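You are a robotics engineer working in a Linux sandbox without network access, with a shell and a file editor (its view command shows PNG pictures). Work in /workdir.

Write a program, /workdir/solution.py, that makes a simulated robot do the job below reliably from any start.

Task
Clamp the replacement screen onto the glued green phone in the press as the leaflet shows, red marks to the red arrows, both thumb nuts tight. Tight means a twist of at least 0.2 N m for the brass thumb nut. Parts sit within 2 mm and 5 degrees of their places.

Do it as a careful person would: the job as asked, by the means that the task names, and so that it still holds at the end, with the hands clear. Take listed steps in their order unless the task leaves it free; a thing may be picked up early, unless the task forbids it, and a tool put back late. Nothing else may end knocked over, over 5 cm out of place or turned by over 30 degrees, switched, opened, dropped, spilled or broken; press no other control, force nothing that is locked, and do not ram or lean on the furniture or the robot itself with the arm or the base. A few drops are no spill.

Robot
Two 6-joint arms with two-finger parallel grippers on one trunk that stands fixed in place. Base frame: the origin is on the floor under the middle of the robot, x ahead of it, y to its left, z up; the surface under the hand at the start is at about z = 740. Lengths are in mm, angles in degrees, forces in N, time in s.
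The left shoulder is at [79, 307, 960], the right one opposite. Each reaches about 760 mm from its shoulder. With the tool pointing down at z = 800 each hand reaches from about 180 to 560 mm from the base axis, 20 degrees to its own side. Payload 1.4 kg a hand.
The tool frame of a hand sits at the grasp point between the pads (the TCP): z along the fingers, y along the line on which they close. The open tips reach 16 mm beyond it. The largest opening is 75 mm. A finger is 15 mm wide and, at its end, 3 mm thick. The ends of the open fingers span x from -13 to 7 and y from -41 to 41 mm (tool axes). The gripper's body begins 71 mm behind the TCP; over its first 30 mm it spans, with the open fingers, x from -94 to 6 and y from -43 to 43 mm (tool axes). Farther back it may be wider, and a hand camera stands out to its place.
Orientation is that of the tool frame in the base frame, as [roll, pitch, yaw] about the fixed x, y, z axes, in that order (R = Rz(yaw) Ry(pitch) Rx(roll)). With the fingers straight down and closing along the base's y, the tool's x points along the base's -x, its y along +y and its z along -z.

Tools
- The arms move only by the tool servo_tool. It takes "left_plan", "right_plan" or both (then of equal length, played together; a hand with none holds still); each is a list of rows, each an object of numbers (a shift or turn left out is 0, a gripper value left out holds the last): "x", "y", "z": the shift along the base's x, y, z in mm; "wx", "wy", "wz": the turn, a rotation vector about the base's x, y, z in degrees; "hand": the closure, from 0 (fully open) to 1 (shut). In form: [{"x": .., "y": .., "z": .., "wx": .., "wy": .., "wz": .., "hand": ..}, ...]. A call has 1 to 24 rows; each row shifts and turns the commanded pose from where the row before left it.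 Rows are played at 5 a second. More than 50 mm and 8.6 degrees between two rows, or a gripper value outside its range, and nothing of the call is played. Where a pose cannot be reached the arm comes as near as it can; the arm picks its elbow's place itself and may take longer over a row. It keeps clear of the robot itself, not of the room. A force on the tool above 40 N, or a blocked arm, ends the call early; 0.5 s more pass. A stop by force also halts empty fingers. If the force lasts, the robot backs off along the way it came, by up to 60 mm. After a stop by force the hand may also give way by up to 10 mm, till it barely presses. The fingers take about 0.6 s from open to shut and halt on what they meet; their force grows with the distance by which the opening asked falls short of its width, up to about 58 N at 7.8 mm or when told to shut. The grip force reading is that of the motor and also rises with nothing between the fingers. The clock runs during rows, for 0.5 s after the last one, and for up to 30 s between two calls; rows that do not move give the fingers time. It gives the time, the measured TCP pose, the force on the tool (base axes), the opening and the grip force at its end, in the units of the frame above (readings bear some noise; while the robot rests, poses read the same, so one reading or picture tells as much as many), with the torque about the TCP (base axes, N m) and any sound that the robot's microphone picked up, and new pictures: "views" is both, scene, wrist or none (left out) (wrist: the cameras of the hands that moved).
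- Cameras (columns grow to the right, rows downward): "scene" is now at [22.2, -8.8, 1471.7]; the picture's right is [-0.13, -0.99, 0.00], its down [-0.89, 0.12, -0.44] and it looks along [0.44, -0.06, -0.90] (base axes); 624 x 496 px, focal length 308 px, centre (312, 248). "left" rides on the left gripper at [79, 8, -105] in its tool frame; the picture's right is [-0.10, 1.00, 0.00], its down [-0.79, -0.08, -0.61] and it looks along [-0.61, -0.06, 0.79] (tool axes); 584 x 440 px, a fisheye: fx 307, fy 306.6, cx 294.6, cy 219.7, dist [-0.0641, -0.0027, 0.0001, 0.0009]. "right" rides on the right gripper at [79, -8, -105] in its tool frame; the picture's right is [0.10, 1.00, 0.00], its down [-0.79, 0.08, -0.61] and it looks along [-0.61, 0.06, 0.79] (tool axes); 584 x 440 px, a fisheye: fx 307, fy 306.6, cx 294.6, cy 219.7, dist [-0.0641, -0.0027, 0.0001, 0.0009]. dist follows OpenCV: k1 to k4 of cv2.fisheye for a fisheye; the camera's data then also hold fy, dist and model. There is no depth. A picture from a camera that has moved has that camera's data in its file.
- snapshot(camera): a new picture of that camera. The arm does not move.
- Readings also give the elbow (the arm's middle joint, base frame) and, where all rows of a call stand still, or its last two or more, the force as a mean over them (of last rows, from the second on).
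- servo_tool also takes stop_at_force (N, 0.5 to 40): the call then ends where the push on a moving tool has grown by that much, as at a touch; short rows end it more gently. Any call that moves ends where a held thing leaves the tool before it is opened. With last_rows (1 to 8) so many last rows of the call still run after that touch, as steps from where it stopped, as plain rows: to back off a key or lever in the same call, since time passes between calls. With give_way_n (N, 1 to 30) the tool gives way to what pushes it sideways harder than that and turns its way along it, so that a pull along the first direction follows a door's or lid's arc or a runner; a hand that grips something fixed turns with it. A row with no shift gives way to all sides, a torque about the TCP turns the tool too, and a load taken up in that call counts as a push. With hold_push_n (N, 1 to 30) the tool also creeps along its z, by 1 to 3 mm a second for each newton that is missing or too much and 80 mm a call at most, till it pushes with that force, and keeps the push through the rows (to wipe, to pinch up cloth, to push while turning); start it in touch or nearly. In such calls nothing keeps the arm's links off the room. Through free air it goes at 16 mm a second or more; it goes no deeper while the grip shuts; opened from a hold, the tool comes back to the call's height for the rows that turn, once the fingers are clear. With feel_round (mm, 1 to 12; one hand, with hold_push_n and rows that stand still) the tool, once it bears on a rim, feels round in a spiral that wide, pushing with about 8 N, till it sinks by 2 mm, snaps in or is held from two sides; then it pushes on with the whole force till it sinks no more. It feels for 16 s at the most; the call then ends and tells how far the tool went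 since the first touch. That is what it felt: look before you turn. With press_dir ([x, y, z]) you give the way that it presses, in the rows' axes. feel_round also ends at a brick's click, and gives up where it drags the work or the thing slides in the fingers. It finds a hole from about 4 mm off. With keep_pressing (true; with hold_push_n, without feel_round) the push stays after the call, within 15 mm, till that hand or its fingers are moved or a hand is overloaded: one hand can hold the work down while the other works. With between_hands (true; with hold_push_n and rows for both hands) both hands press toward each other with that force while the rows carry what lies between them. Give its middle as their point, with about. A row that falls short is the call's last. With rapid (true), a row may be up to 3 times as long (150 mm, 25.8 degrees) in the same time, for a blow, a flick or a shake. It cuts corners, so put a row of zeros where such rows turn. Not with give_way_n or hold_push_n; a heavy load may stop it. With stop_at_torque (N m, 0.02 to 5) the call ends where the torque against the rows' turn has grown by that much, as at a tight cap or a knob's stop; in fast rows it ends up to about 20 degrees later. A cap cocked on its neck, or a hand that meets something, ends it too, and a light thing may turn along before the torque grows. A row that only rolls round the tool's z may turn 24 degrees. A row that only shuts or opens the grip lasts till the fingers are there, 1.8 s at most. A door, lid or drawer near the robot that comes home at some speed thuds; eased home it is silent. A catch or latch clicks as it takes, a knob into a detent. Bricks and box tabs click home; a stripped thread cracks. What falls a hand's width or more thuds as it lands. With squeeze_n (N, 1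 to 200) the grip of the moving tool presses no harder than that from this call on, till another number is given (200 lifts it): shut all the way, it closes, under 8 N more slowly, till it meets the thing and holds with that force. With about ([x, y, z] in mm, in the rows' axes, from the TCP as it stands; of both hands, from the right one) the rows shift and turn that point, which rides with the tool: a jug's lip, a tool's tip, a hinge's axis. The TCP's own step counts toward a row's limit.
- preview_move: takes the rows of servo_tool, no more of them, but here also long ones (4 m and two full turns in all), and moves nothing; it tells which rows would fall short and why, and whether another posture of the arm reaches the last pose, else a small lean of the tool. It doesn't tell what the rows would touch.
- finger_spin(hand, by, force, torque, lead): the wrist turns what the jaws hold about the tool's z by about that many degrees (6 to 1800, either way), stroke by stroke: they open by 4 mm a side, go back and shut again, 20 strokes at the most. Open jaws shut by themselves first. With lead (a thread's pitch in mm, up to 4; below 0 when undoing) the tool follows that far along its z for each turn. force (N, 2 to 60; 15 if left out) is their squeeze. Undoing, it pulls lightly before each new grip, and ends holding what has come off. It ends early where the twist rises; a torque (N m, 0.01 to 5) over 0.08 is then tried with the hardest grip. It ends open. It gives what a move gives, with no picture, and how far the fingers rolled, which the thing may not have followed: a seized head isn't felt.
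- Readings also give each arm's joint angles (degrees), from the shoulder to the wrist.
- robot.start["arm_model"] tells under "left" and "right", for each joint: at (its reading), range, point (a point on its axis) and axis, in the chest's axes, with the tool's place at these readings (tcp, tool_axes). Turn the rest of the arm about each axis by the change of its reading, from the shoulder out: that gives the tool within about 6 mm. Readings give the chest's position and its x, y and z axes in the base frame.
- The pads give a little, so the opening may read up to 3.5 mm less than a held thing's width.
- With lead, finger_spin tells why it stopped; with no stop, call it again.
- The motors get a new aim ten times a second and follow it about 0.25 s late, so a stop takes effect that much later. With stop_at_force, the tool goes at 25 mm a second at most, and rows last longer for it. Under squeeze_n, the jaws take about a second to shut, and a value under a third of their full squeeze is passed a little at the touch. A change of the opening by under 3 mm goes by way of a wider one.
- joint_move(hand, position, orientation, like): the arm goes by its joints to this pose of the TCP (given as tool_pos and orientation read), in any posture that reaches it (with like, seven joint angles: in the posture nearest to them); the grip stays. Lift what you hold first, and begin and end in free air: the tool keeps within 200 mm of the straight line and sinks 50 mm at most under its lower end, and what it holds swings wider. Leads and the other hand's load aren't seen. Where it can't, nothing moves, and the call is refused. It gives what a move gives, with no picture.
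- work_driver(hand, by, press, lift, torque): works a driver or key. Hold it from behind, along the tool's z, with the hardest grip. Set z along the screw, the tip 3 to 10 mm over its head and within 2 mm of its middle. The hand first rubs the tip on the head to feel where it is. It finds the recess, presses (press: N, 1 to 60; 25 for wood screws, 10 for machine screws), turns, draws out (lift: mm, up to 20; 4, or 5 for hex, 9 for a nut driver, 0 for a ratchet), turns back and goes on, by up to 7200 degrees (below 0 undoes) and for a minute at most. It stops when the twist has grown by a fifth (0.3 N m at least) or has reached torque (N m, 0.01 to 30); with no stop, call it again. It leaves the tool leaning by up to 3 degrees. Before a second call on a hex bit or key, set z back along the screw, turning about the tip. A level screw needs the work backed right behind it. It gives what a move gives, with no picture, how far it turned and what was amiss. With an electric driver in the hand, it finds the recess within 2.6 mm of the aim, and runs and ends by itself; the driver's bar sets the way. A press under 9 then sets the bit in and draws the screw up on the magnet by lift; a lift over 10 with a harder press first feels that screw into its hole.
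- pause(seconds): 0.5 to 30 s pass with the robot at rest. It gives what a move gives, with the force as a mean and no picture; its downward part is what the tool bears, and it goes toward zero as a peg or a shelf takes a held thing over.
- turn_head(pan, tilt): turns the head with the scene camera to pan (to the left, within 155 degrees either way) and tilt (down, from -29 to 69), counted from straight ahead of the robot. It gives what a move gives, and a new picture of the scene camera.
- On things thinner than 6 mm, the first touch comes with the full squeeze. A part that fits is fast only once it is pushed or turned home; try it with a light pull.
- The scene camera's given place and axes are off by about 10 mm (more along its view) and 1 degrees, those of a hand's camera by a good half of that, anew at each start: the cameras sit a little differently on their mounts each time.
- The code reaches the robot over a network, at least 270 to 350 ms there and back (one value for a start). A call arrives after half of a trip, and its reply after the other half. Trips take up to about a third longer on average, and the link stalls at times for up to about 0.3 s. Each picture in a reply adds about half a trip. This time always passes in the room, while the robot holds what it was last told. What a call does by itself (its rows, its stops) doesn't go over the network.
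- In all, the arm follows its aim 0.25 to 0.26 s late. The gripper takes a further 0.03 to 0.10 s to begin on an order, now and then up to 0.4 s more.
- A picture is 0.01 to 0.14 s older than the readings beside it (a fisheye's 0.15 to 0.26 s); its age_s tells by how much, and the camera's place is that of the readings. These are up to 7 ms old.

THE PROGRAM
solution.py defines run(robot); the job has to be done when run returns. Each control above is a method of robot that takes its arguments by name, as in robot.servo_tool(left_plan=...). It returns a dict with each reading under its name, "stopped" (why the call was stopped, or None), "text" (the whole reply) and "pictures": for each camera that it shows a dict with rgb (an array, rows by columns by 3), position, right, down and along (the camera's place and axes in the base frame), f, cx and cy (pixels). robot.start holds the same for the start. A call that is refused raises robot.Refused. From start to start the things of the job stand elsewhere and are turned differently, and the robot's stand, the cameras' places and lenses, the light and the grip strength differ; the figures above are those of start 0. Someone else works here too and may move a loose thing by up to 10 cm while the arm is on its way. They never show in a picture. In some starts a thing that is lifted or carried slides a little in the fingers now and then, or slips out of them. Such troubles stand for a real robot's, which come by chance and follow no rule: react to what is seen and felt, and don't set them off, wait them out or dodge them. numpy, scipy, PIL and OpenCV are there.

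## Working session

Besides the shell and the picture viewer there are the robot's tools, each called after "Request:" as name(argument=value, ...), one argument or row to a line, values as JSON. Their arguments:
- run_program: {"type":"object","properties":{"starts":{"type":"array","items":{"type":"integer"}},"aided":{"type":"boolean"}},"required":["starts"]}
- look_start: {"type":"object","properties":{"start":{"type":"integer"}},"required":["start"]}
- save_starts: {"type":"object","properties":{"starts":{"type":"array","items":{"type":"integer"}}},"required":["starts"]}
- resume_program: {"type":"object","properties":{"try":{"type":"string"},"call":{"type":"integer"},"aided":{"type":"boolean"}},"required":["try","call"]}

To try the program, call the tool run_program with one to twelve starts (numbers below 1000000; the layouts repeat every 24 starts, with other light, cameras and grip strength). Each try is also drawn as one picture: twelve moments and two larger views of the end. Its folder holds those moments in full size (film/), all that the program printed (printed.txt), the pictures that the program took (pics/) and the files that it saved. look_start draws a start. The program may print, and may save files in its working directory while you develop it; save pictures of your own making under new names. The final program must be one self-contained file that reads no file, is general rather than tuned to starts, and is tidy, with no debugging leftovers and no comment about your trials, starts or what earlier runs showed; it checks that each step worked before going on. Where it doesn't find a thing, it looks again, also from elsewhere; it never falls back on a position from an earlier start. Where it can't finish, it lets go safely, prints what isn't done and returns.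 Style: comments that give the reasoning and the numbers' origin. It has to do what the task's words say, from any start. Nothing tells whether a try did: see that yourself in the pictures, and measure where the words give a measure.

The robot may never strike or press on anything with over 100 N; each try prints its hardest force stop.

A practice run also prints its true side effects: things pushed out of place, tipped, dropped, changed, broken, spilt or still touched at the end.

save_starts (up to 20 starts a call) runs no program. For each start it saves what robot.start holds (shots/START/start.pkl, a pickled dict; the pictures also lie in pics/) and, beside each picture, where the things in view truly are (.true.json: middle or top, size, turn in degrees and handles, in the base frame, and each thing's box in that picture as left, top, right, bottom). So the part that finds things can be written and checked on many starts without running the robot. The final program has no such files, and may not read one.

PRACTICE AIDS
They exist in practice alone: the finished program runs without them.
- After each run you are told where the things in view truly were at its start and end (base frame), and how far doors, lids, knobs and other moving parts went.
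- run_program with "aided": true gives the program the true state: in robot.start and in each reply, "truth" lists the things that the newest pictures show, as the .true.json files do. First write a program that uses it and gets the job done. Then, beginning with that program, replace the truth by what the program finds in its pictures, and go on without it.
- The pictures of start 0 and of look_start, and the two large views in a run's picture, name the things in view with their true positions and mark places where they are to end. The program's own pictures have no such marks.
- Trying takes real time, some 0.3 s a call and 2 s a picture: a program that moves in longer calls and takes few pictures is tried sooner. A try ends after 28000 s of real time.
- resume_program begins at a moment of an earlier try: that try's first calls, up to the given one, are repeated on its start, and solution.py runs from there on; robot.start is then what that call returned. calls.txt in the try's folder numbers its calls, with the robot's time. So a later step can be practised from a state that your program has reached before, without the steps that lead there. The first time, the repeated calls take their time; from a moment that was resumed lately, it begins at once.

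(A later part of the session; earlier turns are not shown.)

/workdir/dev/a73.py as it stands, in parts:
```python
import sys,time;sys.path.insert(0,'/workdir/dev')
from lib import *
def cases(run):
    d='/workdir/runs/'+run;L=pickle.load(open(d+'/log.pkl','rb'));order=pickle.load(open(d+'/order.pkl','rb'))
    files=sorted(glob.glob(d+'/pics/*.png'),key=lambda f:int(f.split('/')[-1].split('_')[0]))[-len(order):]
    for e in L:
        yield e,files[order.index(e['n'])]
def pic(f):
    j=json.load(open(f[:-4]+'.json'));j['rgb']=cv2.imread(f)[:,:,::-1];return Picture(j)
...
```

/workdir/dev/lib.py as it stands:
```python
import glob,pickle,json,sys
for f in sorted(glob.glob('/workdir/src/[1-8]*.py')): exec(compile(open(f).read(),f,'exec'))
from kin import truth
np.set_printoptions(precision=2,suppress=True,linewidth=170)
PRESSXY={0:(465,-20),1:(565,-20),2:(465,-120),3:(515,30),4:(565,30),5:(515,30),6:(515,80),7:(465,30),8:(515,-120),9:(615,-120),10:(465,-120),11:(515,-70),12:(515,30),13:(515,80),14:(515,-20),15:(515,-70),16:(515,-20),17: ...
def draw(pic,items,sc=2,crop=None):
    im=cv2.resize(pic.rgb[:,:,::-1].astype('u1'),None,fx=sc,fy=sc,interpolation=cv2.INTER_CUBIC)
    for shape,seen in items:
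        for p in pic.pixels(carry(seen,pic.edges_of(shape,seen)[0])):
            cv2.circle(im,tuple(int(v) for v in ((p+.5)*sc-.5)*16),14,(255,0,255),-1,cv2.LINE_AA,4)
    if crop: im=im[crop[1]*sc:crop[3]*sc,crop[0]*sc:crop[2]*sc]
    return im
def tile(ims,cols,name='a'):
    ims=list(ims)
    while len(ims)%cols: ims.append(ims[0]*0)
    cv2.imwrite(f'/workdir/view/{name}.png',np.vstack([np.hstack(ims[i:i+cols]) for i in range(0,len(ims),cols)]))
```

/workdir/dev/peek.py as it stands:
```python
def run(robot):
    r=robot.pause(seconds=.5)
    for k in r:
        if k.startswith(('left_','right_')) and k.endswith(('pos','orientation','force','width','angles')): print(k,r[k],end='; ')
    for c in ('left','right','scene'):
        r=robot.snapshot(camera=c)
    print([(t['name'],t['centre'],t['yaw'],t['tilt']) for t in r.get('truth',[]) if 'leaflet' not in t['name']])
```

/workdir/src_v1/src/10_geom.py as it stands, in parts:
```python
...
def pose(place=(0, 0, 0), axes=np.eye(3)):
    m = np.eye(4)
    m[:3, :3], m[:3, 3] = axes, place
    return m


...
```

Request:
run_program(
  starts=[136,129,101,118,89,73,75,114,2,7,12,20],
  aided=true,
)

```text
start 136: the program ran to its end; ended at 1515 s after 723 calls; force stops 0; side effects: none; picture: runs/067_start136/film.png
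truly, at the start (base frame, mm): glued green phone middle [492.0, 300.0, 757.0], turned -102.0 degrees; replacement screen middle [586.0, 281.0, 754.0], turned -102.0 degrees; yellow rubber pad middle [480.0, -279.0, 756.0], turned -94.0 degrees; blue pressure plate middle [567.0, -285.0, 757.0], turned -94.0 degrees; brass thumb nut middle [610.0, -110.0, 747.0], turned 39.0 degrees; brass thumb nut middle [370.0, -231.0, 753.0], turned -138.0 degrees; black press board middle [484.0, -279.0, 747.0], turned -94.0 degrees; screen press base middle [515.0, -20.0, 765.0], turned -90.0 degrees; grey screen board middle [537.0, 291.0, 746.0], turned -102.0 degrees
truly, at the end (base frame, mm): glued green phone middle [435.0, 45.0, 758.0], turned -86.0 degrees; replacement screen middle [435.0, 45.0, 760.0], turned -86.0 degrees; yellow rubber pad middle [435.0, 45.0, 764.0], turned -86.0 degrees; blue pressure plate middle [434.0, 44.0, 771.0], turned -86.0 degrees; brass thumb nut middle [610.0, -110.0, 747.0], turned 39.0 degrees; brass thumb nut middle [370.0, -231.0, 753.0], turned -138.0 degrees; screen press base middle [435.0, 45.0, 765.0], turned -86.0 degrees; grey screen board middle [501.0, 296.0, 746.0], turned -102.0 degrees; press leaflet middle [766.0, -63.0, 873.0], turned -89.0 degrees; black press board middle [484.0, -279.0, 747.0], turned -94.0 degrees
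FAIL Done()
['drop39', 'the press is not where it was expected', 'drop220', 'drop300', 'drop348', 'drop422', 'drop499', 'the pad has been shifted', 'the black board is not where it was expected'] []

start 129: the program ran to its end; ended at 229 s after 86 calls; force stops 0; side effects: sp phone on the floor; picture: runs/067_start129/film.png
truly, at the start (base frame, mm): glued green phone middle [501.0, 179.0, 757.0], turned -68.0 degrees; replacement screen middle [590.0, 214.0, 754.0], turned -68.0 degrees; yellow rubber pad middle [569.0, -376.0, 756.0], turned -97.0 degrees; blue pressure plate middle [657.0, -386.0, 757.0], turned -97.0 degrees; brass thumb nut middle [459.0, -157.0, 747.0], turned 43.0 degrees; brass thumb nut middle [529.0, -463.0, 753.0], turned -40.0 degrees; grey screen board middle [544.0, 196.0, 746.0], turned -68.0 degrees; black press board middle [573.0, -376.0, 747.0], turned -97.0 degrees
truly, at the end (base frame, mm): glued green phone middle [434.0, -186.0, 4.0], turned 51.0 degrees; replacement screen middle [590.0, 214.0, 754.0], turned -68.0 degrees; yellow rubber pad middle [569.0, -376.0, 756.0], turned -97.0 degrees; blue pressure plate middle [657.0, -386.0, 757.0], turned -97.0 degrees; brass thumb nut middle [487.0, -431.0, 753.0], turned 4.0 degrees; brass thumb nut middle [529.0, -463.0, 753.0], turned -40.0 degrees; black press board middle [573.0, -376.0, 747.0], turned -97.0 degrees; grey screen board middle [544.0, 196.0, 746.0], turned -68.0 degrees
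ok
['drop68', 'the phone is nowhere to be seen', 'the phone is nowhere to be seen', 'the phone is nowhere to be seen', 'the phone is nowhere to be seen'] ['Not done: the phone is not in the press; the screen is not in the press; the pad is not in the press; the plate is not in the press; the left stud has no nut; the right stud has no nut; the nuts are not tight.\n', 'END 228.7 calls 86\n']

start 101: the program ran to its end; ended at 1867 s after 898 calls; force stops 1, the hardest at 40 N; side effects: none; picture: runs/067_start101/film.png
truly, at the start (base frame, mm): glued green phone middle [493.0, 303.0, 757.0], turned -121.0 degrees; replacement screen middle [575.0, 253.0, 754.0], turned -121.0 degrees; yellow rubber pad middle [536.0, -227.0, 756.0], turned -84.0 degrees; blue pressure plate middle [624.0, -218.0, 757.0], turned -84.0 degrees; brass thumb nut middle [364.0, -331.0, 747.0], turned -52.0 degrees; brass thumb nut middle [367.0, -156.0, 747.0], turned 17.0 degrees; screen press base middle [515.0, 30.0, 765.0], turned -90.0 degrees; grey screen board middle [533.0, 279.0, 746.0], turned -121.0 degrees
truly, at the end (base frame, mm): glued green phone middle [464.0, 9.0, 758.0], turned -90.0 degrees; replacement screen middle [463.0, 9.0, 760.0], turned -90.0 degrees; yellow rubber pad middle [463.0, 9.0, 764.0], turned -90.0 degrees; blue pressure plate middle [463.0, 8.0, 771.0], turned -90.0 degrees; brass thumb nut middle [410.0, -243.0, 753.0], turned -36.0 degrees; brass thumb nut middle [417.0, -307.0, 753.0], turned -9.0 degrees; screen press base middle [463.0, 9.0, 765.0], turned -90.0 degrees; black press board middle [484.0, -231.0, 747.0], turned -84.0 degrees; grey screen board middle [533.0, 279.0, 746.0], turned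 -121.0 degrees; press leaflet middle [846.0, 108.0, 873.0], turned -90.0 degrees
FAIL Done()
['drop38', 'drop84', 'row 18 (left ', 'drop267', 'drop306', 'row 6 (right ', 'row 11 (right', 'row 15 (right', 'drop611', 'row 1 (right ', 'the fingers shut to 0 mm, not on the plate', 'the fingers shut to 0 mm, not on the plate', 'row 20 (right', 'the pad has been shifted', 'drop861'] []

start 118: the program ran to its end; ended at 1220 s after 575 calls; force stops 0; side effects: none; picture: runs/067_start118/film.png
truly, at the start (base frame, mm): glued green phone middle [508.0, 224.0, 757.0], turned -54.0 degrees; replacement screen middle [586.0, 280.0, 754.0], turned -54.0 degrees; yellow rubber pad middle [481.0, -397.0, 756.0], turned -76.0 degrees; blue pressure plate middle [566.0, -375.0, 757.0], turned -76.0 degrees; brass thumb nut middle [351.0, -155.0, 747.0], turned 156.0 degrees; brass thumb nut middle [380.0, -214.0, 747.0], turned 150.0 degrees; black press board middle [485.0, -396.0, 747.0], turned -76.0 degrees; grey screen board middle [546.0, 251.0, 746.0], turned -54.0 degrees
truly, at the end (base frame, mm): glued green phone middle [496.0, -14.0, 758.0], turned -86.0 degrees; replacement screen middle [495.0, -13.0, 760.0], turned -85.0 degrees; yellow rubber pad middle [495.0, -14.0, 764.0], turned -85.0 degrees; blue pressure plate middle [495.0, -14.0, 771.0], turned -86.0 degrees; brass thumb nut middle [351.0, -155.0, 747.0], turned 156.0 degrees; brass thumb nut middle [380.0, -214.0, 747.0], turned 150.0 degrees; screen press base middle [496.0, -14.0, 765.0], turned -86.0 degrees; grey screen board middle [545.0, 251.0, 746.0], turned -54.0 degrees; press leaflet middle [820.0, -149.0, 873.0], turned -80.0 degrees; black press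 board middle [485.0, -396.0, 747.0], turned -76.0 degrees
FAIL Done()
['drop42', 'the fingers shut to 0 mm, not on the screen', 'the fingers shut to 0 mm, not on the screen', 'drop157', 'the fingers shut to 59 mm, not on the screen', 'drop220', 'drop261', 'drop322', 'drop379', 'the pad has been shifted'] []

start 89: the program ran to its end; ended at 1251 s after 575 calls; force stops 0; side effects: none; picture: runs/067_start89/film.png
truly, at the start (base frame, mm): glued green phone middle [486.0, 142.0, 757.0], turned -72.0 degrees; replacement screen middle [577.0, 172.0, 754.0], turned -72.0 degrees; yellow rubber pad middle [449.0, -444.0, 756.0], turned -95.0 degrees; blue pressure plate middle [537.0, -452.0, 757.0], turned -95.0 degrees; brass thumb nut middle [613.0, -158.0, 747.0], turned 8.0 degrees; brass thumb nut middle [342.0, -368.0, 753.0], turned -157.0 degrees; screen press base middle [515.0, -120.0, 765.0], turned -90.0 degrees; black press board middle [453.0, -445.0, 747.0], turned -95.0 degrees; grey screen board middle [529.0, 157.0, 746.0], turned -72.0 degrees
truly, at the end (base frame, mm): glued green phone middle [433.0, -76.0, 758.0], turned -91.0 degrees; replacement screen middle [433.0, -75.0, 760.0], turned -91.0 degrees; yellow rubber pad middle [433.0, -75.0, 764.0], turned -91.0 degrees; blue pressure plate middle [433.0, -76.0, 771.0], turned -91.0 degrees; brass thumb nut middle [613.0, -158.0, 747.0], turned 8.0 degrees; brass thumb nut middle [342.0, -368.0, 753.0], turned -157.0 degrees; screen press base middle [433.0, -76.0, 765.0], turned -91.0 degrees; grey screen board middle [512.0, 162.0, 746.0], turned -72.0 degrees; press leaflet middle [812.0, -138.0, 873.0], turned -87.0 degrees; black press board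 middle [453.0, -445.0, 747.0], turned -95.0 degrees
FAIL Done()
['drop49', 'the fingers shut to 0 mm, not on the phone', 'drop158', 'drop249', 'drop289', 'drop362', 'the pad has been shifted', 'drop487'] []

start 73: the program ran to its end; ended at 2013 s after 927 calls; force stops 0; side effects: none; picture: runs/067_start73/film.png
truly, at the start (base frame, mm): glued green phone middle [486.0, 288.0, 757.0], turned -70.0 degrees; replacement screen middle [576.0, 322.0, 754.0], turned -70.0 degrees; yellow rubber pad middle [572.0, -336.0, 756.0], turned -100.0 degrees; blue pressure plate middle [659.0, -350.0, 757.0], turned -100.0 degrees; brass thumb nut middle [399.0, -197.0, 747.0], turned -81.0 degrees; brass thumb nut middle [382.0, -411.0, 747.0], turned 89.0 degrees; screen press base middle [565.0, -20.0, 765.0], turned -90.0 degrees; grey screen board middle [529.0, 304.0, 746.0], turned -70.0 degrees; black press board middle [576.0, -336.0, 747.0], turned -100.0 degrees
truly, at the end (base frame, mm): glued green phone middle [466.0, -11.0, 758.0], turned -89.0 degrees; replacement screen middle [466.0, -11.0, 760.0], turned -89.0 degrees; yellow rubber pad middle [467.0, -9.0, 764.0], turned -89.0 degrees; blue pressure plate middle [466.0, -11.0, 771.0], turned -89.0 degrees; brass thumb nut middle [401.0, -380.0, 753.0], turned -110.0 degrees; brass thumb nut middle [413.0, -319.0, 753.0], turned 103.0 degrees; screen press base middle [466.0, -10.0, 765.0], turned -89.0 degrees; black press board middle [486.0, -328.0, 747.0], turned -100.0 degrees; press leaflet middle [807.0, 41.0, 873.0], turned -95.0 degrees; grey screen board middle [530.0, 305.0, 746.0], turned -69.0 degrees
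FAIL Done()
['row 23 (left ', 'drop95', 'row 19 (left ', 'drop219', 'drop268', 'row 14 (right', 'drop444', 'row 16 (right', 'drop524', 'the pad has been shifted', 'row 14 (right', 'the press is not where it was expected', 'the press is not where it was expected', 'the press is not where it was expected', 'row 12 (right', 'the pad has been shifted', 'the black board is not where it was expected', 'row 17 (right', 'row 8 (right '] []

start 75: the program ran to its end; ended at 899 s after 420 calls; force stops 0; side effects: none; picture: runs/067_start75/film.png
truly, at the start (base frame, mm): glued green phone middle [517.0, 293.0, 757.0], turned -72.0 degrees; replacement screen middle [608.0, 323.0, 754.0], turned -72.0 degrees; yellow rubber pad middle [504.0, -297.0, 756.0], turned -78.0 degrees; blue pressure plate middle [590.0, -279.0, 757.0], turned -78.0 degrees; brass thumb nut middle [327.0, 9.0, 747.0], turned 137.0 degrees; brass thumb nut middle [655.0, -24.0, 747.0], turned -43.0 degrees; screen press base middle [515.0, 30.0, 765.0], turned -90.0 degrees; black press board middle [508.0, -296.0, 747.0], turned -78.0 degrees; grey screen board middle [561.0, 307.0, 746.0], turned -72.0 degrees
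truly, at the end (base frame, mm): glued green phone middle [460.0, 6.0, 758.0], turned -92.0 degrees; replacement screen middle [461.0, 6.0, 760.0], turned -92.0 degrees; yellow rubber pad middle [477.0, 12.0, 765.0], turned -83.0 degrees; blue pressure plate middle [403.0, -2.0, 755.0], turned -92.0 degrees; brass thumb nut middle [327.0, 9.0, 747.0], turned 137.0 degrees; brass thumb nut middle [655.0, -24.0, 747.0], turned -43.0 degrees; black press board middle [482.0, -301.0, 747.0], turned -78.0 degrees; grey screen board middle [524.0, 306.0, 746.0], turned -71.0 degrees
ok
['drop41', 'drop104', 'drop208', 'drop255', 'drop347', 'drop402', 'the press is not where it was expected', 'the press is not where it was expected', 'the press is not where it was expected', 'the press is not where it was expected'] ['Not done: the plate is not in the press; the left stud has no nut; the right stud has no nut; the nuts are not tight.\n', 'END 898.6 calls 420\n']

start 114: the program ran to its end; ended at 1504 s after 677 calls; force stops 0; side effects: none; picture: runs/067_start114/film.png
truly, at the start (base frame, mm): glued green phone middle [478.0, 251.0, 757.0], turned -58.0 degrees; replacement screen middle [559.0, 303.0, 754.0], turned -58.0 degrees; yellow rubber pad middle [526.0, -327.0, 756.0], turned -113.0 degrees; blue pressure plate middle [607.0, -362.0, 757.0], turned -113.0 degrees; brass thumb nut middle [424.0, -95.0, 747.0], turned 79.0 degrees; brass thumb nut middle [459.0, -404.0, 753.0], turned 148.0 degrees; screen press base middle [515.0, -20.0, 765.0], turned -90.0 degrees; grey screen board middle [516.0, 276.0, 746.0], turned -58.0 degrees; black press board middle [530.0, -329.0, 747.0], turned -113.0 degrees
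truly, at the end (base frame, mm): glued green phone middle [455.0, -1.0, 758.0], turned -86.0 degrees; replacement screen middle [455.0, -1.0, 760.0], turned -86.0 degrees; yellow rubber pad middle [455.0, 0.0, 764.0], turned -86.0 degrees; blue pressure plate middle [455.0, -2.0, 771.0], turned -86.0 degrees; brass thumb nut middle [413.0, -289.0, 753.0], turned 50.0 degrees; brass thumb nut middle [432.0, -400.0, 753.0], turned 148.0 degrees; screen press base middle [455.0, -1.0, 765.0], turned -86.0 degrees; grey screen board middle [516.0, 276.0, 746.0], turned -58.0 degrees; black press board middle [503.0, -324.0, 747.0], turned -113.0 degrees; press leaflet middle [839.0, 47.0, 873.0], turned -88.0 degrees
FAIL Done()
['row 23 (right', 'drop58', 'row 10 (left ', 'drop133', 'drop235', 'drop282', 'drop418', 'drop499', 'the pad has been shifted'] []

start 2: the program ran to its end; ended at 764 s after 361 calls; force stops 0; side effects: none; picture: runs/067_start2/film.png
truly, at the start (base frame, mm): glued green phone middle [450.0, 147.0, 757.0], turned -79.0 degrees; replacement screen middle [544.0, 165.0, 754.0], turned -79.0 degrees; yellow rubber pad middle [399.0, -442.0, 756.0], turned -101.0 degrees; blue pressure plate middle [485.0, -459.0, 757.0], turned -101.0 degrees; brass thumb nut middle [369.0, -33.0, 747.0], turned 141.0 degrees; brass thumb nut middle [585.0, -456.0, 747.0], turned -159.0 degrees; screen press base middle [465.0, -120.0, 765.0], turned -90.0 degrees; black press board middle [403.0, -443.0, 747.0], turned -101.0 degrees; grey screen board middle [495.0, 155.0, 746.0], turned -79.0 degrees
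truly, at the end (base frame, mm): glued green phone middle [430.0, -65.0, 758.0], turned -86.0 degrees; replacement screen middle [522.0, 164.0, 773.0], turned -78.0 degrees; yellow rubber pad middle [399.0, -442.0, 756.0], turned -101.0 degrees; blue pressure plate middle [485.0, -459.0, 757.0], turned -101.0 degrees; brass thumb nut middle [306.0, -489.0, 753.0], turned 63.0 degrees; brass thumb nut middle [585.0, -456.0, 747.0], turned -159.0 degrees; black press board middle [403.0, -443.0, 747.0], turned -101.0 degrees; grey screen board middle [493.0, 155.0, 746.0], turned -79.0 degrees
ok
['drop58', 'the press is not where it was expected', 'a move ended early (out of reach)', 'the fingers shut to 0 mm, not on the screen', 'the screen is not where it was expected', 'the screen is not where it was expected', 'the fingers shut to 40 mm, not on the screen', 'the screen is not where it was expected', 'the screen is not where it was expected'] ['Not done: the screen is not in the press; the pad is not in the press; the plate is not in the press; the left stud has no nut; the right stud has no nut; the nuts are not tight.\n', 'END 763.2 calls 361\n']

start 7: the program ran to its end; ended at 1239 s after 605 calls; force stops 0; side effects: none; picture: runs/067_start7/film.png
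truly, at the start (base frame, mm): glued green phone middle [398.0, 274.0, 757.0], turned -83.0 degrees; replacement screen middle [493.0, 285.0, 754.0], turned -83.0 degrees; yellow rubber pad middle [377.0, -193.0, 756.0], turned -89.0 degrees; blue pressure plate middle [465.0, -192.0, 757.0], turned -89.0 degrees; brass thumb nut middle [319.0, 104.0, 747.0], turned -78.0 degrees; brass thumb nut middle [545.0, -358.0, 747.0], turned 98.0 degrees; black press board middle [381.0, -193.0, 747.0], turned -89.0 degrees; grey screen board middle [443.0, 279.0, 746.0], turned -83.0 degrees
truly, at the end (base frame, mm): glued green phone middle [427.0, 32.0, 758.0], turned -88.0 degrees; replacement screen middle [428.0, 32.0, 760.0], turned -88.0 degrees; yellow rubber pad middle [428.0, 32.0, 764.0], turned -88.0 degrees; blue pressure plate middle [427.0, 31.0, 771.0], turned -88.0 degrees; brass thumb nut middle [319.0, 104.0, 747.0], turned -78.0 degrees; screen press base middle [427.0, 31.0, 765.0], turned -88.0 degrees; black press board middle [381.0, -193.0, 747.0], turned -89.0 degrees; grey screen board middle [443.0, 279.0, 746.0], turned -83.0 degrees; press leaflet middle [745.0, -6.0, 873.0], turned -111.0 degrees
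FAIL Done()
['drop40', 'the fingers shut to 65 mm, not on the phone', 'drop134', 'drop272', 'drop311', 'drop383', 'the pad has been shifted', 'drop542'] []

start 12: the program ran to its end; ended at 1601 s after 767 calls; force stops 0; side effects: none; picture: runs/067_start12/film.png
truly, at the start (base frame, mm): glued green phone middle [513.0, 319.0, 757.0], turned -125.0 degrees; replacement screen middle [591.0, 263.0, 754.0], turned -125.0 degrees; yellow rubber pad middle [450.0, -256.0, 756.0], turned -89.0 degrees; blue pressure plate middle [538.0, -254.0, 757.0], turned -89.0 degrees; brass thumb nut middle [651.0, -134.0, 747.0], turned 48.0 degrees; brass thumb nut middle [391.0, -109.0, 747.0], turned -13.0 degrees; screen press base middle [515.0, 30.0, 765.0], turned -90.0 degrees; grey screen board middle [550.0, 292.0, 746.0], turned -125.0 degrees; black press board middle [454.0, -256.0, 747.0], turned -89.0 degrees
truly, at the end (base frame, mm): glued green phone middle [468.0, -10.0, 758.0], turned -93.0 degrees; replacement screen middle [468.0, -11.0, 760.0], turned -93.0 degrees; yellow rubber pad middle [468.0, -10.0, 764.0], turned -93.0 degrees; blue pressure plate middle [469.0, -10.0, 771.0], turned -93.0 degrees; brass thumb nut middle [651.0, -134.0, 747.0], turned 48.0 degrees; brass thumb nut middle [344.0, -117.0, 747.0], turned 93.0 degrees; screen press base middle [469.0, -10.0, 765.0], turned -93.0 degrees; black press board middle [454.0, -256.0, 747.0], turned -89.0 degrees; grey screen board middle [550.0, 292.0, 746.0], turned -125.0 degrees; press leaflet middle [832.0, 59.0, 873.0], turned -89.0 degrees
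FAIL Done()
['drop41', 'drop109', 'the screen is not where it was expected', 'row 8 (left h', 'drop241', 'drop281', 'drop373', 'row 19 (right', 'drop461', 'row 13 (right', 'the pad has been shifted', 'row 11 (right'] []

start 20: the program ran to its end; ended at 1032 s after 459 calls; force stops 0; side effects: none; picture: runs/067_start20/film.png
truly, at the start (base frame, mm): glued green phone middle [414.0, 343.0, 757.0], turned -71.0 degrees; replacement screen middle [505.0, 375.0, 754.0], turned -71.0 degrees; yellow rubber pad middle [501.0, -291.0, 756.0], turned -90.0 degrees; blue pressure plate middle [589.0, -292.0, 757.0], turned -90.0 degrees; brass thumb nut middle [388.0, -66.0, 747.0], turned -107.0 degrees; brass thumb nut middle [618.0, -117.0, 747.0], turned 145.0 degrees; screen press base middle [515.0, 30.0, 765.0], turned -90.0 degrees; grey screen board middle [457.0, 359.0, 746.0], turned -71.0 degrees; black press board middle [505.0, -291.0, 747.0], turned -90.0 degrees
truly, at the end (base frame, mm): glued green phone middle [469.0, 15.0, 758.0], turned -90.0 degrees; replacement screen middle [470.0, 15.0, 760.0], turned -90.0 degrees; yellow rubber pad middle [465.0, 16.0, 764.0], turned -87.0 degrees; blue pressure plate middle [418.0, 15.0, 759.0], turned -87.0 degrees; brass thumb nut middle [388.0, -66.0, 747.0], turned -107.0 degrees; brass thumb nut middle [618.0, -117.0, 747.0], turned 145.0 degrees; grey screen board middle [457.0, 359.0, 746.0], turned -71.0 degrees; black press board middle [505.0, -291.0, 747.0], turned -90.0 degrees
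ok
['drop39', 'drop98', 'drop175', 'drop222', 'the fingers shut to 59 mm, not on the pad', 'drop342', 'drop389', 'the press is not where it was expected', 'the press is not where it was expected', 'the press is not where it was expected', 'the press is not where it was expected'] ['Not done: the plate is not in the press; the left stud has no nut; the right stud has no nut; the nuts are not tight.\n', 'END 1031.4 calls 459\n']
```

```bash
cd /workdir && cat > dev/v.sh <<'E'
#!/bin/bash
# v.sh run from to [extra filter]
sed -n "/$2/,/$3/p" /workdir/runs/$1/log.txt | grep -v "TRUTH \(lay\|put\|ori\|sur\|ins\|free\|set\)\|^Look\|== \(free\|surv\)\|${4:-NOTHING}" | sed 's/  */ /g; s/score 0.00 //; s/; nut.*//; s/ off \[.*//; s/, <function[^>]*>//; s/; the commanded pose[^|]*//' | cut -c1-${W:-170}
E
chmod +x dev/v.sh; dev/v.sh 067_start118 "== lay \['screen" "TROUBLE" | head -22; echo; dev/v.sh 067_start2 "== lay \['screen" "TROUBLE" | head -34
```

```text
== lay ['screen'] call 87 t 177.2
== pick_part ['left', 'screen'.grip at 0x7fde6f703c40>] call 90 t 181.4
 see#92 l screen share 0.92 hits 149 at [594.13 288.39 754.68 0.68 0.05 -53.47] vs guess [-2.72 -1.7 -0.32 0.56 0.35 1.53]
 see#94 l screen share 0.95 hits 148 at [594.51 287.54 755.58 0.06 0.25 -53.43] vs guess [ 0.58 0.06 0.62 -0.06 0.24 0.03]
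 nudge [ 1.18 -0.06 6.91 0.11 -0.39 0.14] [-1.77 68.54 44.02 58.04 11.39 53.6 ] [-0.12 0.78 0.18 -0.2 -0.35 -0.38] -0.68
 nudge [-0.8 -0.17 -3.74 0.19 -0.02 0.01] [-1.84 68.85 45.59 56.86 11.31 53.8 ] [-0.04 0.47 0.14 -0.16 -0.28 0.34] -0.23
 nudge [-0.09 0.03 0.77 0.19 -0.13 0.03] [-1.8 68.75 44.86 57.49 11.3 53.8 ] [-0.08 0.57 -0.29 0.22 -0.27 0.34] -0.23
 settle in 3 calls, to call 97 [-0.18 0.06 0.69 0.34 -0.24 0.06]
shut screen 0.0 [-0.87 0.6 0.83] 
 TRUTH pick_part phone 465,-15,758 -87 t0; screen 611,297,754 -55 t0; pad 481,-397,756 -76 t0; plate 566,-375,757 -76 t0
TROUBLE call 98 the fingers shut to 0 mm, not on the screen | work lay pick_part grasp
== lay ['screen'] call 104 t 219.9
== pick_part ['left', 'screen'.grip at 0x7fde5afbf420>] call 107 t 228.1
 TRUTH pick_part phone 465,-15,758 -87 t0; screen 610,297,752 -55 t11; pad 481,-397,756 -76 t0; plate 566,-375,757 -76 t0
== put_back ['left', 'screen'] call 107 t 228.1
 see#109 l grey board share 0.99 hits 102 at [550.08 265.48 745.93 0.08 0.13 -53.63] vs guess [-2.42 2.37 -0.07 0.01 0.15 0.37]
== pick_part ['left', 'screen'.grip at 0x7fde6f703c40>] call 109 t 231.2
 see#111 l screen share 0.90 hits 80 at [626.81 297.13 754.02 -1.38 -1.61 -54.35] vs guess [16.68 5.52 -0.98 -0.45 -1.99 1.64]
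 see#113 l screen share 0.67 hits 57 at [614.95 310.76 756. -0.77 -1.46 -53.06] vs guess [-15.39 -2.04 1. -0.01 -1.59 1.18]
 nudge [ 0.9 1.95 1.52 0.01 -0.1 0.32] [ 2.2 68.56 44.67 45.96 29.7 52.7 ] [-0.37 1.14 -0.87 0.72 -0.28 0.49] -0.17
 nudge [-0.24 -0.94 0.28 -0.12 -0.02 -0.34] [ 2.11 69.1 44.18 46.39 30.4 53.09] [-0.28 0.94 -0.38 0.29 0.3 0.33] 0.2
 settle in 2 calls, to call 115 [-0.24 -0.94 0.56 -0.49 -0.09 -0.34]

== lay ['screen'] call 271 t 520.5
== pick_part ['left', 'screen'.grip at 0x7fc38ac779c0>] call 274 t 525.0
 see#276 l screen share 0.60 hits 99 at [564.91 177.9 764.4 -6.18 -9.58 -79.24] vs guess [ -3.07 6.3 9.4 1.31 -10.42 0.52]
 see#278 l screen share 0.64 hits 99 at [566.26 178.77 762.77 -1.15 -9.68 -76.82] vs guess [-0.89 1.45 -1.53 3.86 2.87 2.1 ]
 nudge [-0.17 0.18 0.12 -0.05 0.02 0.09] [-14.92 50.03 76.15 38.12 13.31 58.3 ] [-0.29 -1.33 0.24 -0.3 -0.58 -0.3 ] -0.34
 settle in 1 calls, to call 279 [-0.17 0.18 0.24 -0.2 0.07 0.09]
 nudge [ 0.99 -0.26 4.77 0. -0.49 -0.08] [-15.09 50.68 77.49 35.32 12.9 58.49] [-0.21 1.15 -0.22 0.28 -0.37 0.22] -0.3
 nudge [-0.65 0.1 -2.85 0.02 -0.26 0.06] [-15.1 50.97 78.59 34.27 12.9 58.19] [-0.21 0.86 0.24 -0.2 -0.37 -0.27] 0.15
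 nudge [-1.12 0.15 -3.73 0.06 -0.12 0.04] [-15.11 51.09 78.51 34.49 12.9 58.21] [-0.19 0.75 -0.81 0.69 -0.38 -0.28] 0.16
 nudge [-0.38 -0.09 -1.27 0.05 -0.16 0.05] [-15.12 51.13 77.89 34.98 12.91 58.19] [-0.18 0.7 -0.68 0.72 -0.38 -0.27] 0.09
 nudge [-0.49 -0.09 -1.26 0.05 -0.13 0.04] [-15.12 51.14 77.86 35.06 12.91 58.2 ] [-0.18 0.7 -0.76 0.74 -0.38 -0.27] 0.04
 nudge [-0.44 -0.09 -1.26 0.05 -0.14 0.04] [-15.12 51.15 77.85 35.05 12.91 58.2 ] [-0.18 0.69 -0.76 0.77 -0.38 -0.27] 0.01
 nudge [-0.39 -0.09 -1.27 0.05 -0.14 0.04] [-15.12 51.16 77.82 35.05 12.91 58.2 ] [-0.18 0.67 -0.74 0.77 -0.38 -0.27] -0.0
 nudge [-0.39 -0.14 -1.15 0.05 -0.13 0.04] [-15.13 51.17 77.78 35.1 12.91 58.19] [-0.17 0.66 -0.74 0.76 -0.39 -0.26] -0.02
 nudge [-0.05 -0.21 0.84 0.08 -0.14 -0.06] [-15.13 51.17 77.32 35.62 12.91 58.4 ] [-0.17 0.66 -0.3 0.28 -0.39 0.27] -0.03
 settle in 9 calls, to call 288 [-0.11 -0.42 0.76 0.14 -0.25 -0.12]
shut screen 0.0 [ 0.15 0.21 -2.17] 
 TRUTH pick_part phone 430,-65,758 -86 t0; screen 544,165,754 -79 t0; pad 399,-442,756 -101 t0; plate 485,-459,757 -101 t0
TROUBLE call 289 the fingers shut to 0 mm, not on the screen | work lay pick_part grasp
== lay ['screen'] call 295 t 574.5
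== pick_part ['left', 'screen'.grip at 0x7fc38ae93ec0>] call 298 t 583.4
 TRUTH pick_part phone 430,-65,758 -86 t0; screen 544,165,754 -79 t0; pad 399,-442,756 -101 t0; plate 485,-459,757 -101 t0
== put_back ['left', 'screen'] call 298 t 583.4
 see#300 l grey board share 0.89 hits 97 at [515.39 162.57 746.6 -0.07 -0.47 -80.32] vs guess [-0.27 7.54 0.6 0.22 -0.38 -2.32]
== pick_part ['left', 'screen'.grip at 0x7fc38ae93f60>] call 300 t 586.0
 see#302 l screen share 0.39 hits 63 at [566.91 152.02 754.78 -1.36 -4.56 -78.73] vs guess [20.3 5.71 -0.22 1.75 -4.03 1.22]
 TRUTH pick_part phone 430,-65,758 -86 t0; screen 544,165,754 -79 t0; pad 399,-442,756 -101 t0; plate 485,-459,757 -101 t0
TROUBLE call 302 the screen is not where it was expected | work lay put_back pick_part see_part see
== lay ['screen'] call 307 t 611.2
== pick_part ['left', 'screen'.grip at 0x7fc38ae93f60>] call 310 t 620.7
 TRUTH pick_part phone 430,-65,758 -86 t0; screen 544,165,754 -79 t0; pad 399,-442,756 -101 t0; plate 485,-459,757 -101 t0
== put_back ['left', 'screen'] call 310 t 620.7
 see#312 l grey board share 0.90 hits 103 at [513.19 167.91 746. -0.31 0.17 -80.22] vs guess [-1.87 6.28 0. -0.32 -0.06 -1.22]
== pick_part ['left', 'screen'.grip at 0x7fc38ae93ec0>] call 312 t 623.2
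```

```bash
cd /workdir && cat > dev/a74.py <<'E'
# a74.py run:n ... : draws the logged fits
import sys;sys.path.insert(0,'/workdir/dev')
from a73 import *
ALL={v.name:v for v in list(globals().values()) if isinstance(v,Shape)}
ims=[]
for a in sys.argv[1:]:
    r,ns=a.split(':');C=list(cases(r))
    for n in map(int,ns.split(',')):
        c=[(e,f) for e,f in C if e['n']==n]
        im=draw(pic(c[0][1]),[(ALL[e['shape']],e['seen']) for e,f in c],1);cv2.putText(im,f'{r} {n}',(5,20),0,.6,(0,0,255),2);ims.append(im[:330])
tile(ims,3,'t')
E
python dev/a74.py 067_start2:276,278,302 067_start118:94,111,113
```

```text
(no output)
```

View /workdir/view/t.png

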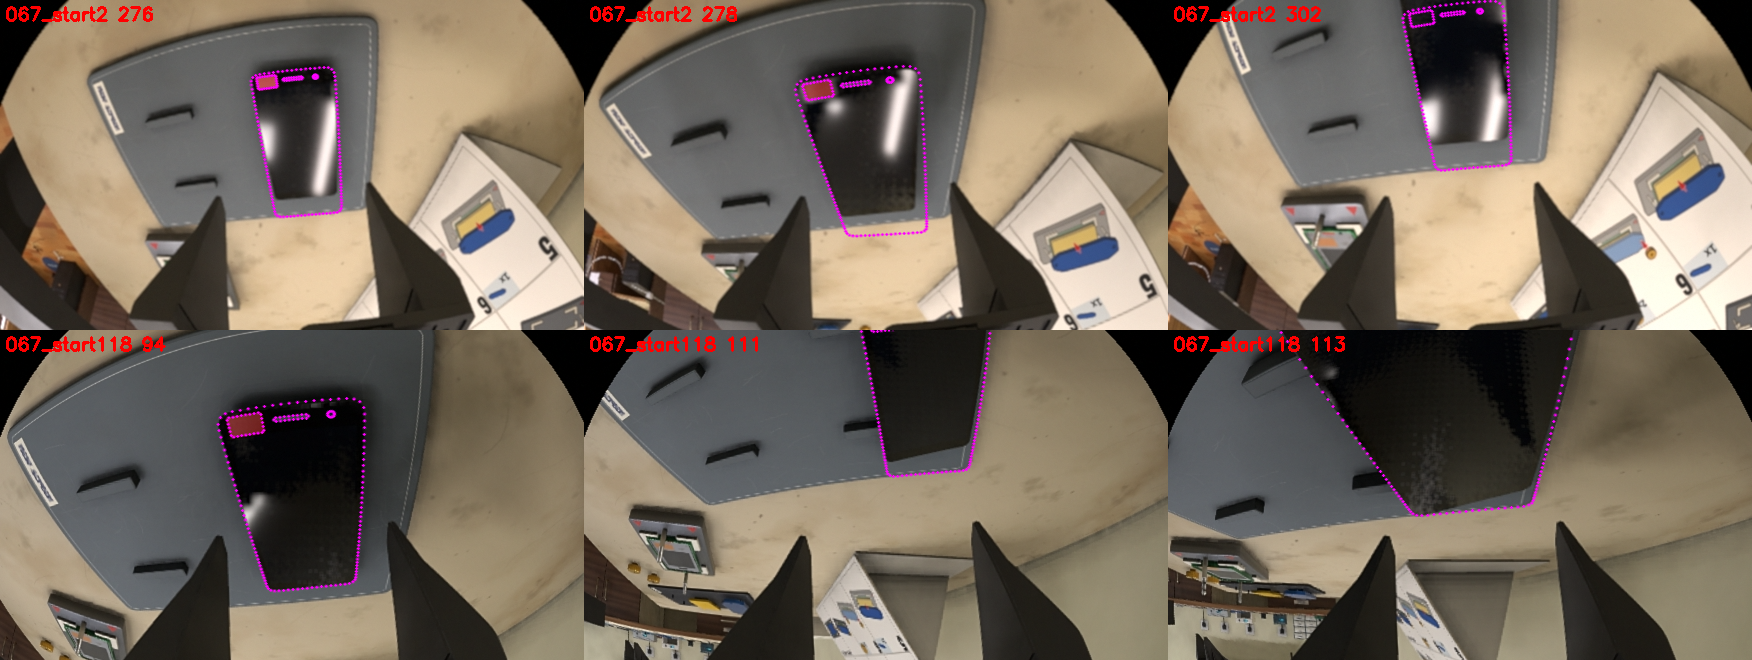

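```bash
cd /workdir && sed -n '/def normals/,/def fit/p' src/30_vision.py; grep "see#27[68] \|see#302" runs/067_start2/log.txt | sed 's/.* off//'; dev/v.sh 067_start2 "TROUBLE.*drop58" "== lay \['screen" "nudge\|misfit\|press score\|settle in\|phone score\|^drag" | head -40; grep -h -B1 "^shut" runs/067*/log.txt | grep -v "^--" | paste - - | grep screen | sed 's/  */ /g; s/settle in//; s/calls, to call//' | cut -c1-110; cp dev/peek.py solution.py
```

```text
    def normals(self, seen, points, along):
        px = self.pixels(carry(seen, points))
        d = self.pixels(carry(seen, points + .1 * along)) - px
        return px, d[:, ::-1] * (-1, 1) / (np.linalg.norm(d, axis=1, keepdims=True) + 1e-9)

    def find_edges(self, px, normal, mix, reach):
        """Along each outward normal, the offset (px) of the nearest strong step, and if there is one."""
        ticks = np.arange(-reach - 3, reach + 3.1, .5)
        line = px[:, None] + ticks[None, :, None] * normal[:, None]
        sideways = (normal[:, ::-1] * (-1, 1))[:, None]
        grey, light = np.zeros((2, len(px), len(ticks)))
        for m in set(mix):
            for aside in (-1, 0, 1):    # three lines side by side average the grain away
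                spots = (line + aside * sideways)[mix == m]
                grey[mix == m] += mixed(self.sample(self.rgb, spots, cv2.INTER_CUBIC), m) / 3
                light[mix == m] += mixed(self.sample(self.rgb if m >= BRASS else self.light, spots, cv2.INTER_CUBIC), m)
        glare = (mix == GLASS) & (grey[:, 0] < -200)        # where black glass mirrors a lamp
        grey[glare], light[glare] = -grey[glare], -light[glare]
        fall = grey[:, 4:-8] - grey[:, 8:-4]
        best = np.argmax(fall * np.exp(-.5 * (ticks[6:-6] / reach) ** 2), 1)
        rows = np.arange(len(px))
        near = best[:, None] + 6 + np.arange(-4, 5)
        slope = light[rows[:, None], near - 1] - light[rows[:, None], near + 1]
        slope = np.maximum(slope - .4 * slope.max(1, keepdims=True), 1e-9)
        found = (fall[rows, best] > 4) & (best > 0) & (best < fall.shape[1] - 1)
        return (slope * ticks[near]).sum(1) / slope.sum(1), found

    def fit(self, shape, start, expected, spread, covers=(), reaches=(6, 4, 3, 2, 2)):
 [ 0.16  1.98 -2.99  3.06  1.99  2.47]
 [ 0.16  1.98 -2.99  3.06  1.99  2.47]
 [ 0.19  1.78 -2.98  3.18  2.08  2.54]
== orient [] call 60 t 136.8
== lay ['phone'] call 64 t 154.2
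== pick_part ['left', 'phone'.grip at 0x7fc39f503c40>] call 67 t 162.7
== slide_press [[459.0, -67.0, 754.0]] call 73 t 174.2
studs [5.6, 5.4]
 TRUTH slide_press phone 342,-71,744 -86 t0; screen 544,165,754 -79 t0; pad 399,-442,756 -101 t0; plate 485,-459,757 -101 t0
== pick_part ['left', 'phone'.grip at 0x7fc39f503c40>, True] call 93 t 216.1
shut phone 58.5 [-1.35 -1.39 -5.32] 
 TRUTH pick_part phone 343,-71,744 -86 t0; screen 544,165,754 -79 t0; pad 399,-442,756 -101 t0; plate 485,-459,757 -101 t0
 TRUTH pick_part phone 343,-71,744 -86 t0; screen 544,165,754 -79 t0; pad 399,-442,756 -101 t0; plate 485,-459,757 -101 t0
== place_part ['left', 'phone'] call 102 t 233.2
 TRUTH place_part phone 443,-73,763 -85 t1; screen 544,165,754 -79 t0; pad 399,-442,756 -101 t0; plate 485,-459,757 -101 t0
== set_down ['left', [358.0, -66.0, 760.0]] call 160 t 293.7
== orient [] call 164 t 308.9
== lay ['phone'] call 168 t 324.8
== slide_press [[410.0, -60.0, 754.0]] call 168 t 324.8
studs [5.9, 5.6]
 TRUTH slide_press phone 323,-69,744 -86 t0; screen 544,165,754 -79 t0; pad 399,-442,756 -101 t0; plate 485,-459,757 -101 t0
== pick_part ['left', 'phone'.grip at 0x7fc38ae93ec0>] call 187 t 365.1
 TRUTH pick_part phone 323,-69,744 -86 t0; screen 544,165,754 -79 t0; pad 399,-442,756 -101 t0; plate 485,-459,757 -101 t0
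== put_back ['left', 'phone'] call 189 t 370.0
 see#191 l grey board share 0.97 hits 99 at [513.64 167.45 746.32 0.06 -0.07 -80.41] vs guess [-0.91 6.48 0.32 0.08 -0.02 -1.41]
== pick_part ['left', 'phone'.grip at 0x7fc38ae70900>] call 191 t 376.1
== slide_press [[445.0, -58.0, 754.0]] call 195 t 384.2
studs [5.7, 5.4]
 !call 207 servo_tool None ['left hand out of reach, approached as far as the arm can: row 1 (row 1: the arm would meet the other arm; short by 4.0 mm and 1.0 degrees)']
 TRUTH slide_press phone 323,-69,744 -86 t0; screen 544,165,754 -79 t0; pad 399,-442,756 -101 t0; plate 485,-459,757 -101 t0
 TRUTH pick_part phone 323,-69,744 -86 t0; screen 544,165,754 -79 t0; pad 399,-442,756 -101 t0; plate 485,-459,757 -101 t0
TROUBLE call 209 a move ended early (out of reach) | work lay put_back pick_part make_way slide_press drag _play play
== orient [] call 211 t 420.4
== lay ['phone'] call 215 t 435.9
== pick_part ['left', 'phone'.grip at 0x7fc38ac779c0>] call 218 t 444.5
shut phone 58.6 [-0.07 -0.62 -3.97] 
 TRUTH pick_part phone 322,-69,744 -86 t0; screen 544,165,754 -79 t0; pad 399,-442,756 -101 t0; plate 485,-459,757 -101 t0
== place_part ['left', 'phone'] call 225 t 459.0
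lowered [ 0.23 0.05 1.79 -0.66 -0.91 0.24] 3.044009082939041 [-1.7 1.3 1.1]
lowered [ 0.04 -0.18 0.93 -0.55 -0.01 0.09] 1.2261845049823457 [0.1 0.8 3. ]
 TRUTH place_part phone 430,-65,758 -86 t1; screen 544,165,754 -79 t0; pad 399,-442,756 -101 t0; plate 485,-459,757 -101 t0
== inspect ['left', 'phone'] call 269 t 516.5
RESULT phone [ 0.05 -0.37 0.44 0.04 -0.21 0.11]
  1  80 [ 0.43 0.33 0.12 -0.22 -0.09 0.13]	shut screen 54.4 [-1.08 -0.7 -5.37] 
  4  142 [-2.94 -0.3 3.96 -0.58 -0.41 -0.1 ]	shut screen 54.1 [ 0.3 -2.87 -0.24] blocked
  8  166 [-0.25 0.03 0.35 -0.02 0.47 0.11]	shut screen 54.1 [-1.05 1.06 -2.86] 
  2  207 [-1.69 -0.14 -0.88 0.21 0.1 -0.07]	shut screen 54.6 [ 0.81 -2.43 -7.36] 
  2  226 [-1.07 0.58 -0.06 0.17 -0.14 0.07]	shut screen 54.5 [ 0.75 -1.91 -6.52] 
  1  129 [-0.8 0.08 -0.06 -0.08 0.15 0.12]	shut screen 53.9 [-1.19 -0.06 -4.23] 
  1  173 [ 0.15 0.6 0.7 -0.03 0. 0.25]	shut screen 53.7 [-0.18 0.07 -3. ] 
  4  193 [0.26 0.08 0.17 0.27 0.28 0.14]	shut screen 54.2 [-0.69 -0.22 -5.34] 
  3  97 [-0.18 0.06 0.69 0.34 -0.24 0.06]	shut screen 0.0 [-0.87 0.6 0.83] 
  2  117 [-0.84 -1.11 0.02 0.01 0.27 -0.16]	shut screen 0.0 [46.16 0.98 1.34] 
  2  136 [ 0.51 0.18 -0.37 0.26 -0.22 0.02]	shut screen 53.9 [-44.62 0.58 -2.74] 
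  6  150 [ 0.82 -0.3 0.9 0.17 -0.03 0.02]	shut screen 54.5 [-0.44 0.06 -4.49] 
  2  178 [ 0.06 0.3 -0.86 -0.13 -0.15 -0.01]	shut screen 58.6 [-0.24 5.46 -1.05] 
  4  102 [-0.46 -0.1 -0.85 0.36 0.29 0.09]	shut screen 55.9 [-0.2 -1.41 -3.71] 
  5  145 [-0.21 0.72 -0.79 0.06 0.17 0.16]	shut screen 54.0 [-1. -1.44 -3. ] 
  1  169 [-1.03 1.09 0.82 0.2 0.64 0.1 ]	shut screen 54.1 [-2.23 -0.86 -0.43] 
  4  190 [ 0.61 0.66 0.69 -0.08 0.09 0.13]	shut screen 53.9 [-0.54 1.54 -1.49] 
  5  216 [ 0.55 0.14 -0.19 -0.08 0.25 0.06]	shut screen 53.9 [-0.9 1.04 -1.83] 
  1  236 [-0.86 0.95 -0.86 0.17 0.23 0.19]	shut screen 54.2 [-1.13 -0.9 -5.21] 
  1  253 [-0.49 0.45 0.71 0.14 0.14 0.21]	shut screen 54.3 [ 0.02 -1.76 -4.97] 
  9  288 [-0.11 -0.42 0.76 0.14 -0.25 -0.12]	shut screen 0.0 [ 0.15 0.21 -2.17] 
  2  333 [-1.41 -0.81 -0.8 0.25 0.01 -0.17]	shut screen 39.8 [45.03 -3.02 -5.37] 
  3  91 [ 0.22 0.05 -0.53 -0.02 0.15 -0.08]	shut screen 54.5 [-1.3 0.26 -4.5 ] 
  1  118 [ 0.16 -1.14 -0.34 -0.2 -0.08 -0.13]	shut screen 54.0 [ 0.59 0.61 -2.08] 
  2  137 [ 0.08 -0.99 -0.47 0.11 -0.11 -0.24]	shut screen 54.5 [ 0.65 0.01 -4.91] 
  2  127 [-0.95 0.41 0.42 0.1 0.07 -0.02]	shut screen 54.0 [-0.42 -0.8 -3.96] 
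  4  191 [ 0.02 -0.87 3.28 -1.2 -0.3 0.12]	shut screen 54.0 [ 0.95 -0.59 -0.65] blocked
  3  212 [ 0.4 -0.59 -0.75 0.22 0.48 0.01]	shut screen 54.5 [-0.99 0.71 -4.73] 
  1  88 [ 0.58 -1.75 0.81 -0.05 -0.12 -0.25]	shut screen 54.3 [ 1.25 0.27 -3.8 ] 
  3  118 [-1.36 1.18 -0.42 -0.06 0.58 -0.02]	shut screen 54.1 [-1.33 1.18 -1.06] 
  1  136 [ 0.55 -0.4 0.39 -0.1 -0.05 -0.03]	shut screen 54.2 [ 0.53 0.79 -5.22] 
  4  170 [-2.51 0.85 2.14 -0.47 -0.61 -0.1 ]	shut screen 54.4 [-2.16 -2.55 -1.4 ] blocked
  2  99 [-0.85 -0.05 -0.28 -0.32 0.23 0.01]	shut screen 53.9 [ 0.33 -0.66 -4.01] 
  4  136 [-1.6 0.66 3.09 -0.36 -0.07 0.08]	shut screen 54.2 [-29.58 -0.91 -0.74] blocked
  5  160 [-0.31 -0.56 -0.56 0.14 0.48 -0.08]	shut screen 54.4 [ 0.3 0.34 -5.57] 
  1  154 [-0.67 0.95 -0.89 0.07 0.2 -0.31]	shut screen 54.5 [-0.59 -0.63 -5.74] 
  13  189 [-1.12 0.74 1.75 -0.42 -0.41 -0.08]	shut screen 53.9 [-46.21 -1.75 -1.94] 
  4  223 [ 0.41 0.28 -0.63 -0.19 0.03 -0.01]	shut screen 54.0 [ 0.12 0.51 -2.2 ] 
```

Request:
resume_program(
  try="067_start118",
  call=97,
  aided=false,
)

```text
start 118: the program ran to its end; ended at 197 s after 4 calls; force stops 0; side effects: none; picture: runs/068_start118/film.png
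truly, at the start (base frame, mm): glued green phone middle [508.0, 224.0, 757.0], turned -54.0 degrees; replacement screen middle [586.0, 280.0, 754.0], turned -54.0 degrees; yellow rubber pad middle [481.0, -397.0, 756.0], turned -76.0 degrees; blue pressure plate middle [566.0, -375.0, 757.0], turned -76.0 degrees; brass thumb nut middle [351.0, -155.0, 747.0], turned 156.0 degrees; brass thumb nut middle [380.0, -214.0, 747.0], turned 150.0 degrees; black press board middle [485.0, -396.0, 747.0], turned -76.0 degrees; grey screen board middle [546.0, 251.0, 746.0], turned -54.0 degrees
truly, at the end (base frame, mm): glued green phone middle [465.0, -15.0, 758.0], turned -87.0 degrees; replacement screen middle [586.0, 280.0, 754.0], turned -54.0 degrees; yellow rubber pad middle [481.0, -397.0, 756.0], turned -76.0 degrees; blue pressure plate middle [566.0, -375.0, 757.0], turned -76.0 degrees; brass thumb nut middle [351.0, -155.0, 747.0], turned 156.0 degrees; brass thumb nut middle [380.0, -214.0, 747.0], turned 150.0 degrees; grey screen board middle [546.0, 251.0, 746.0], turned -54.0 degrees; black press board middle [485.0, -396.0, 747.0], turned -76.0 degrees; screen press base middle [465.0, -15.0, 765.0], turned -87.0 degrees; blue stock carton middle [850.0, 520.0, 777.0], turned -87.0 degrees
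left_tool_pos [586.4, 285.7, 767.5]; left_orientation [179.4, 14.3, 123.4]; left_force [-4.2, -0.1, -0.2]; left_mean force [-4.31, -0.22, 0.46]; left_gripper_width 74.5; left_grip_force 0.0; left_joint angles [1.8, 68.7, 0.0, 45.0, 57.4, 78.7, -53.8]; right_tool_pos [250.8, -460.7, 895.8]; right_orientation [176.9, -1.9, 139.6]; right_force [-0.2, -0.4, 0.0]; right_mean force [-0.02, 0.04, 0.09]; right_gripper_width 74.5; right_grip_force 0.1; right_joint angles [-41.9, 9.6, 0.0, 114.0, 58.3, 86.9, -1.5]; []
```

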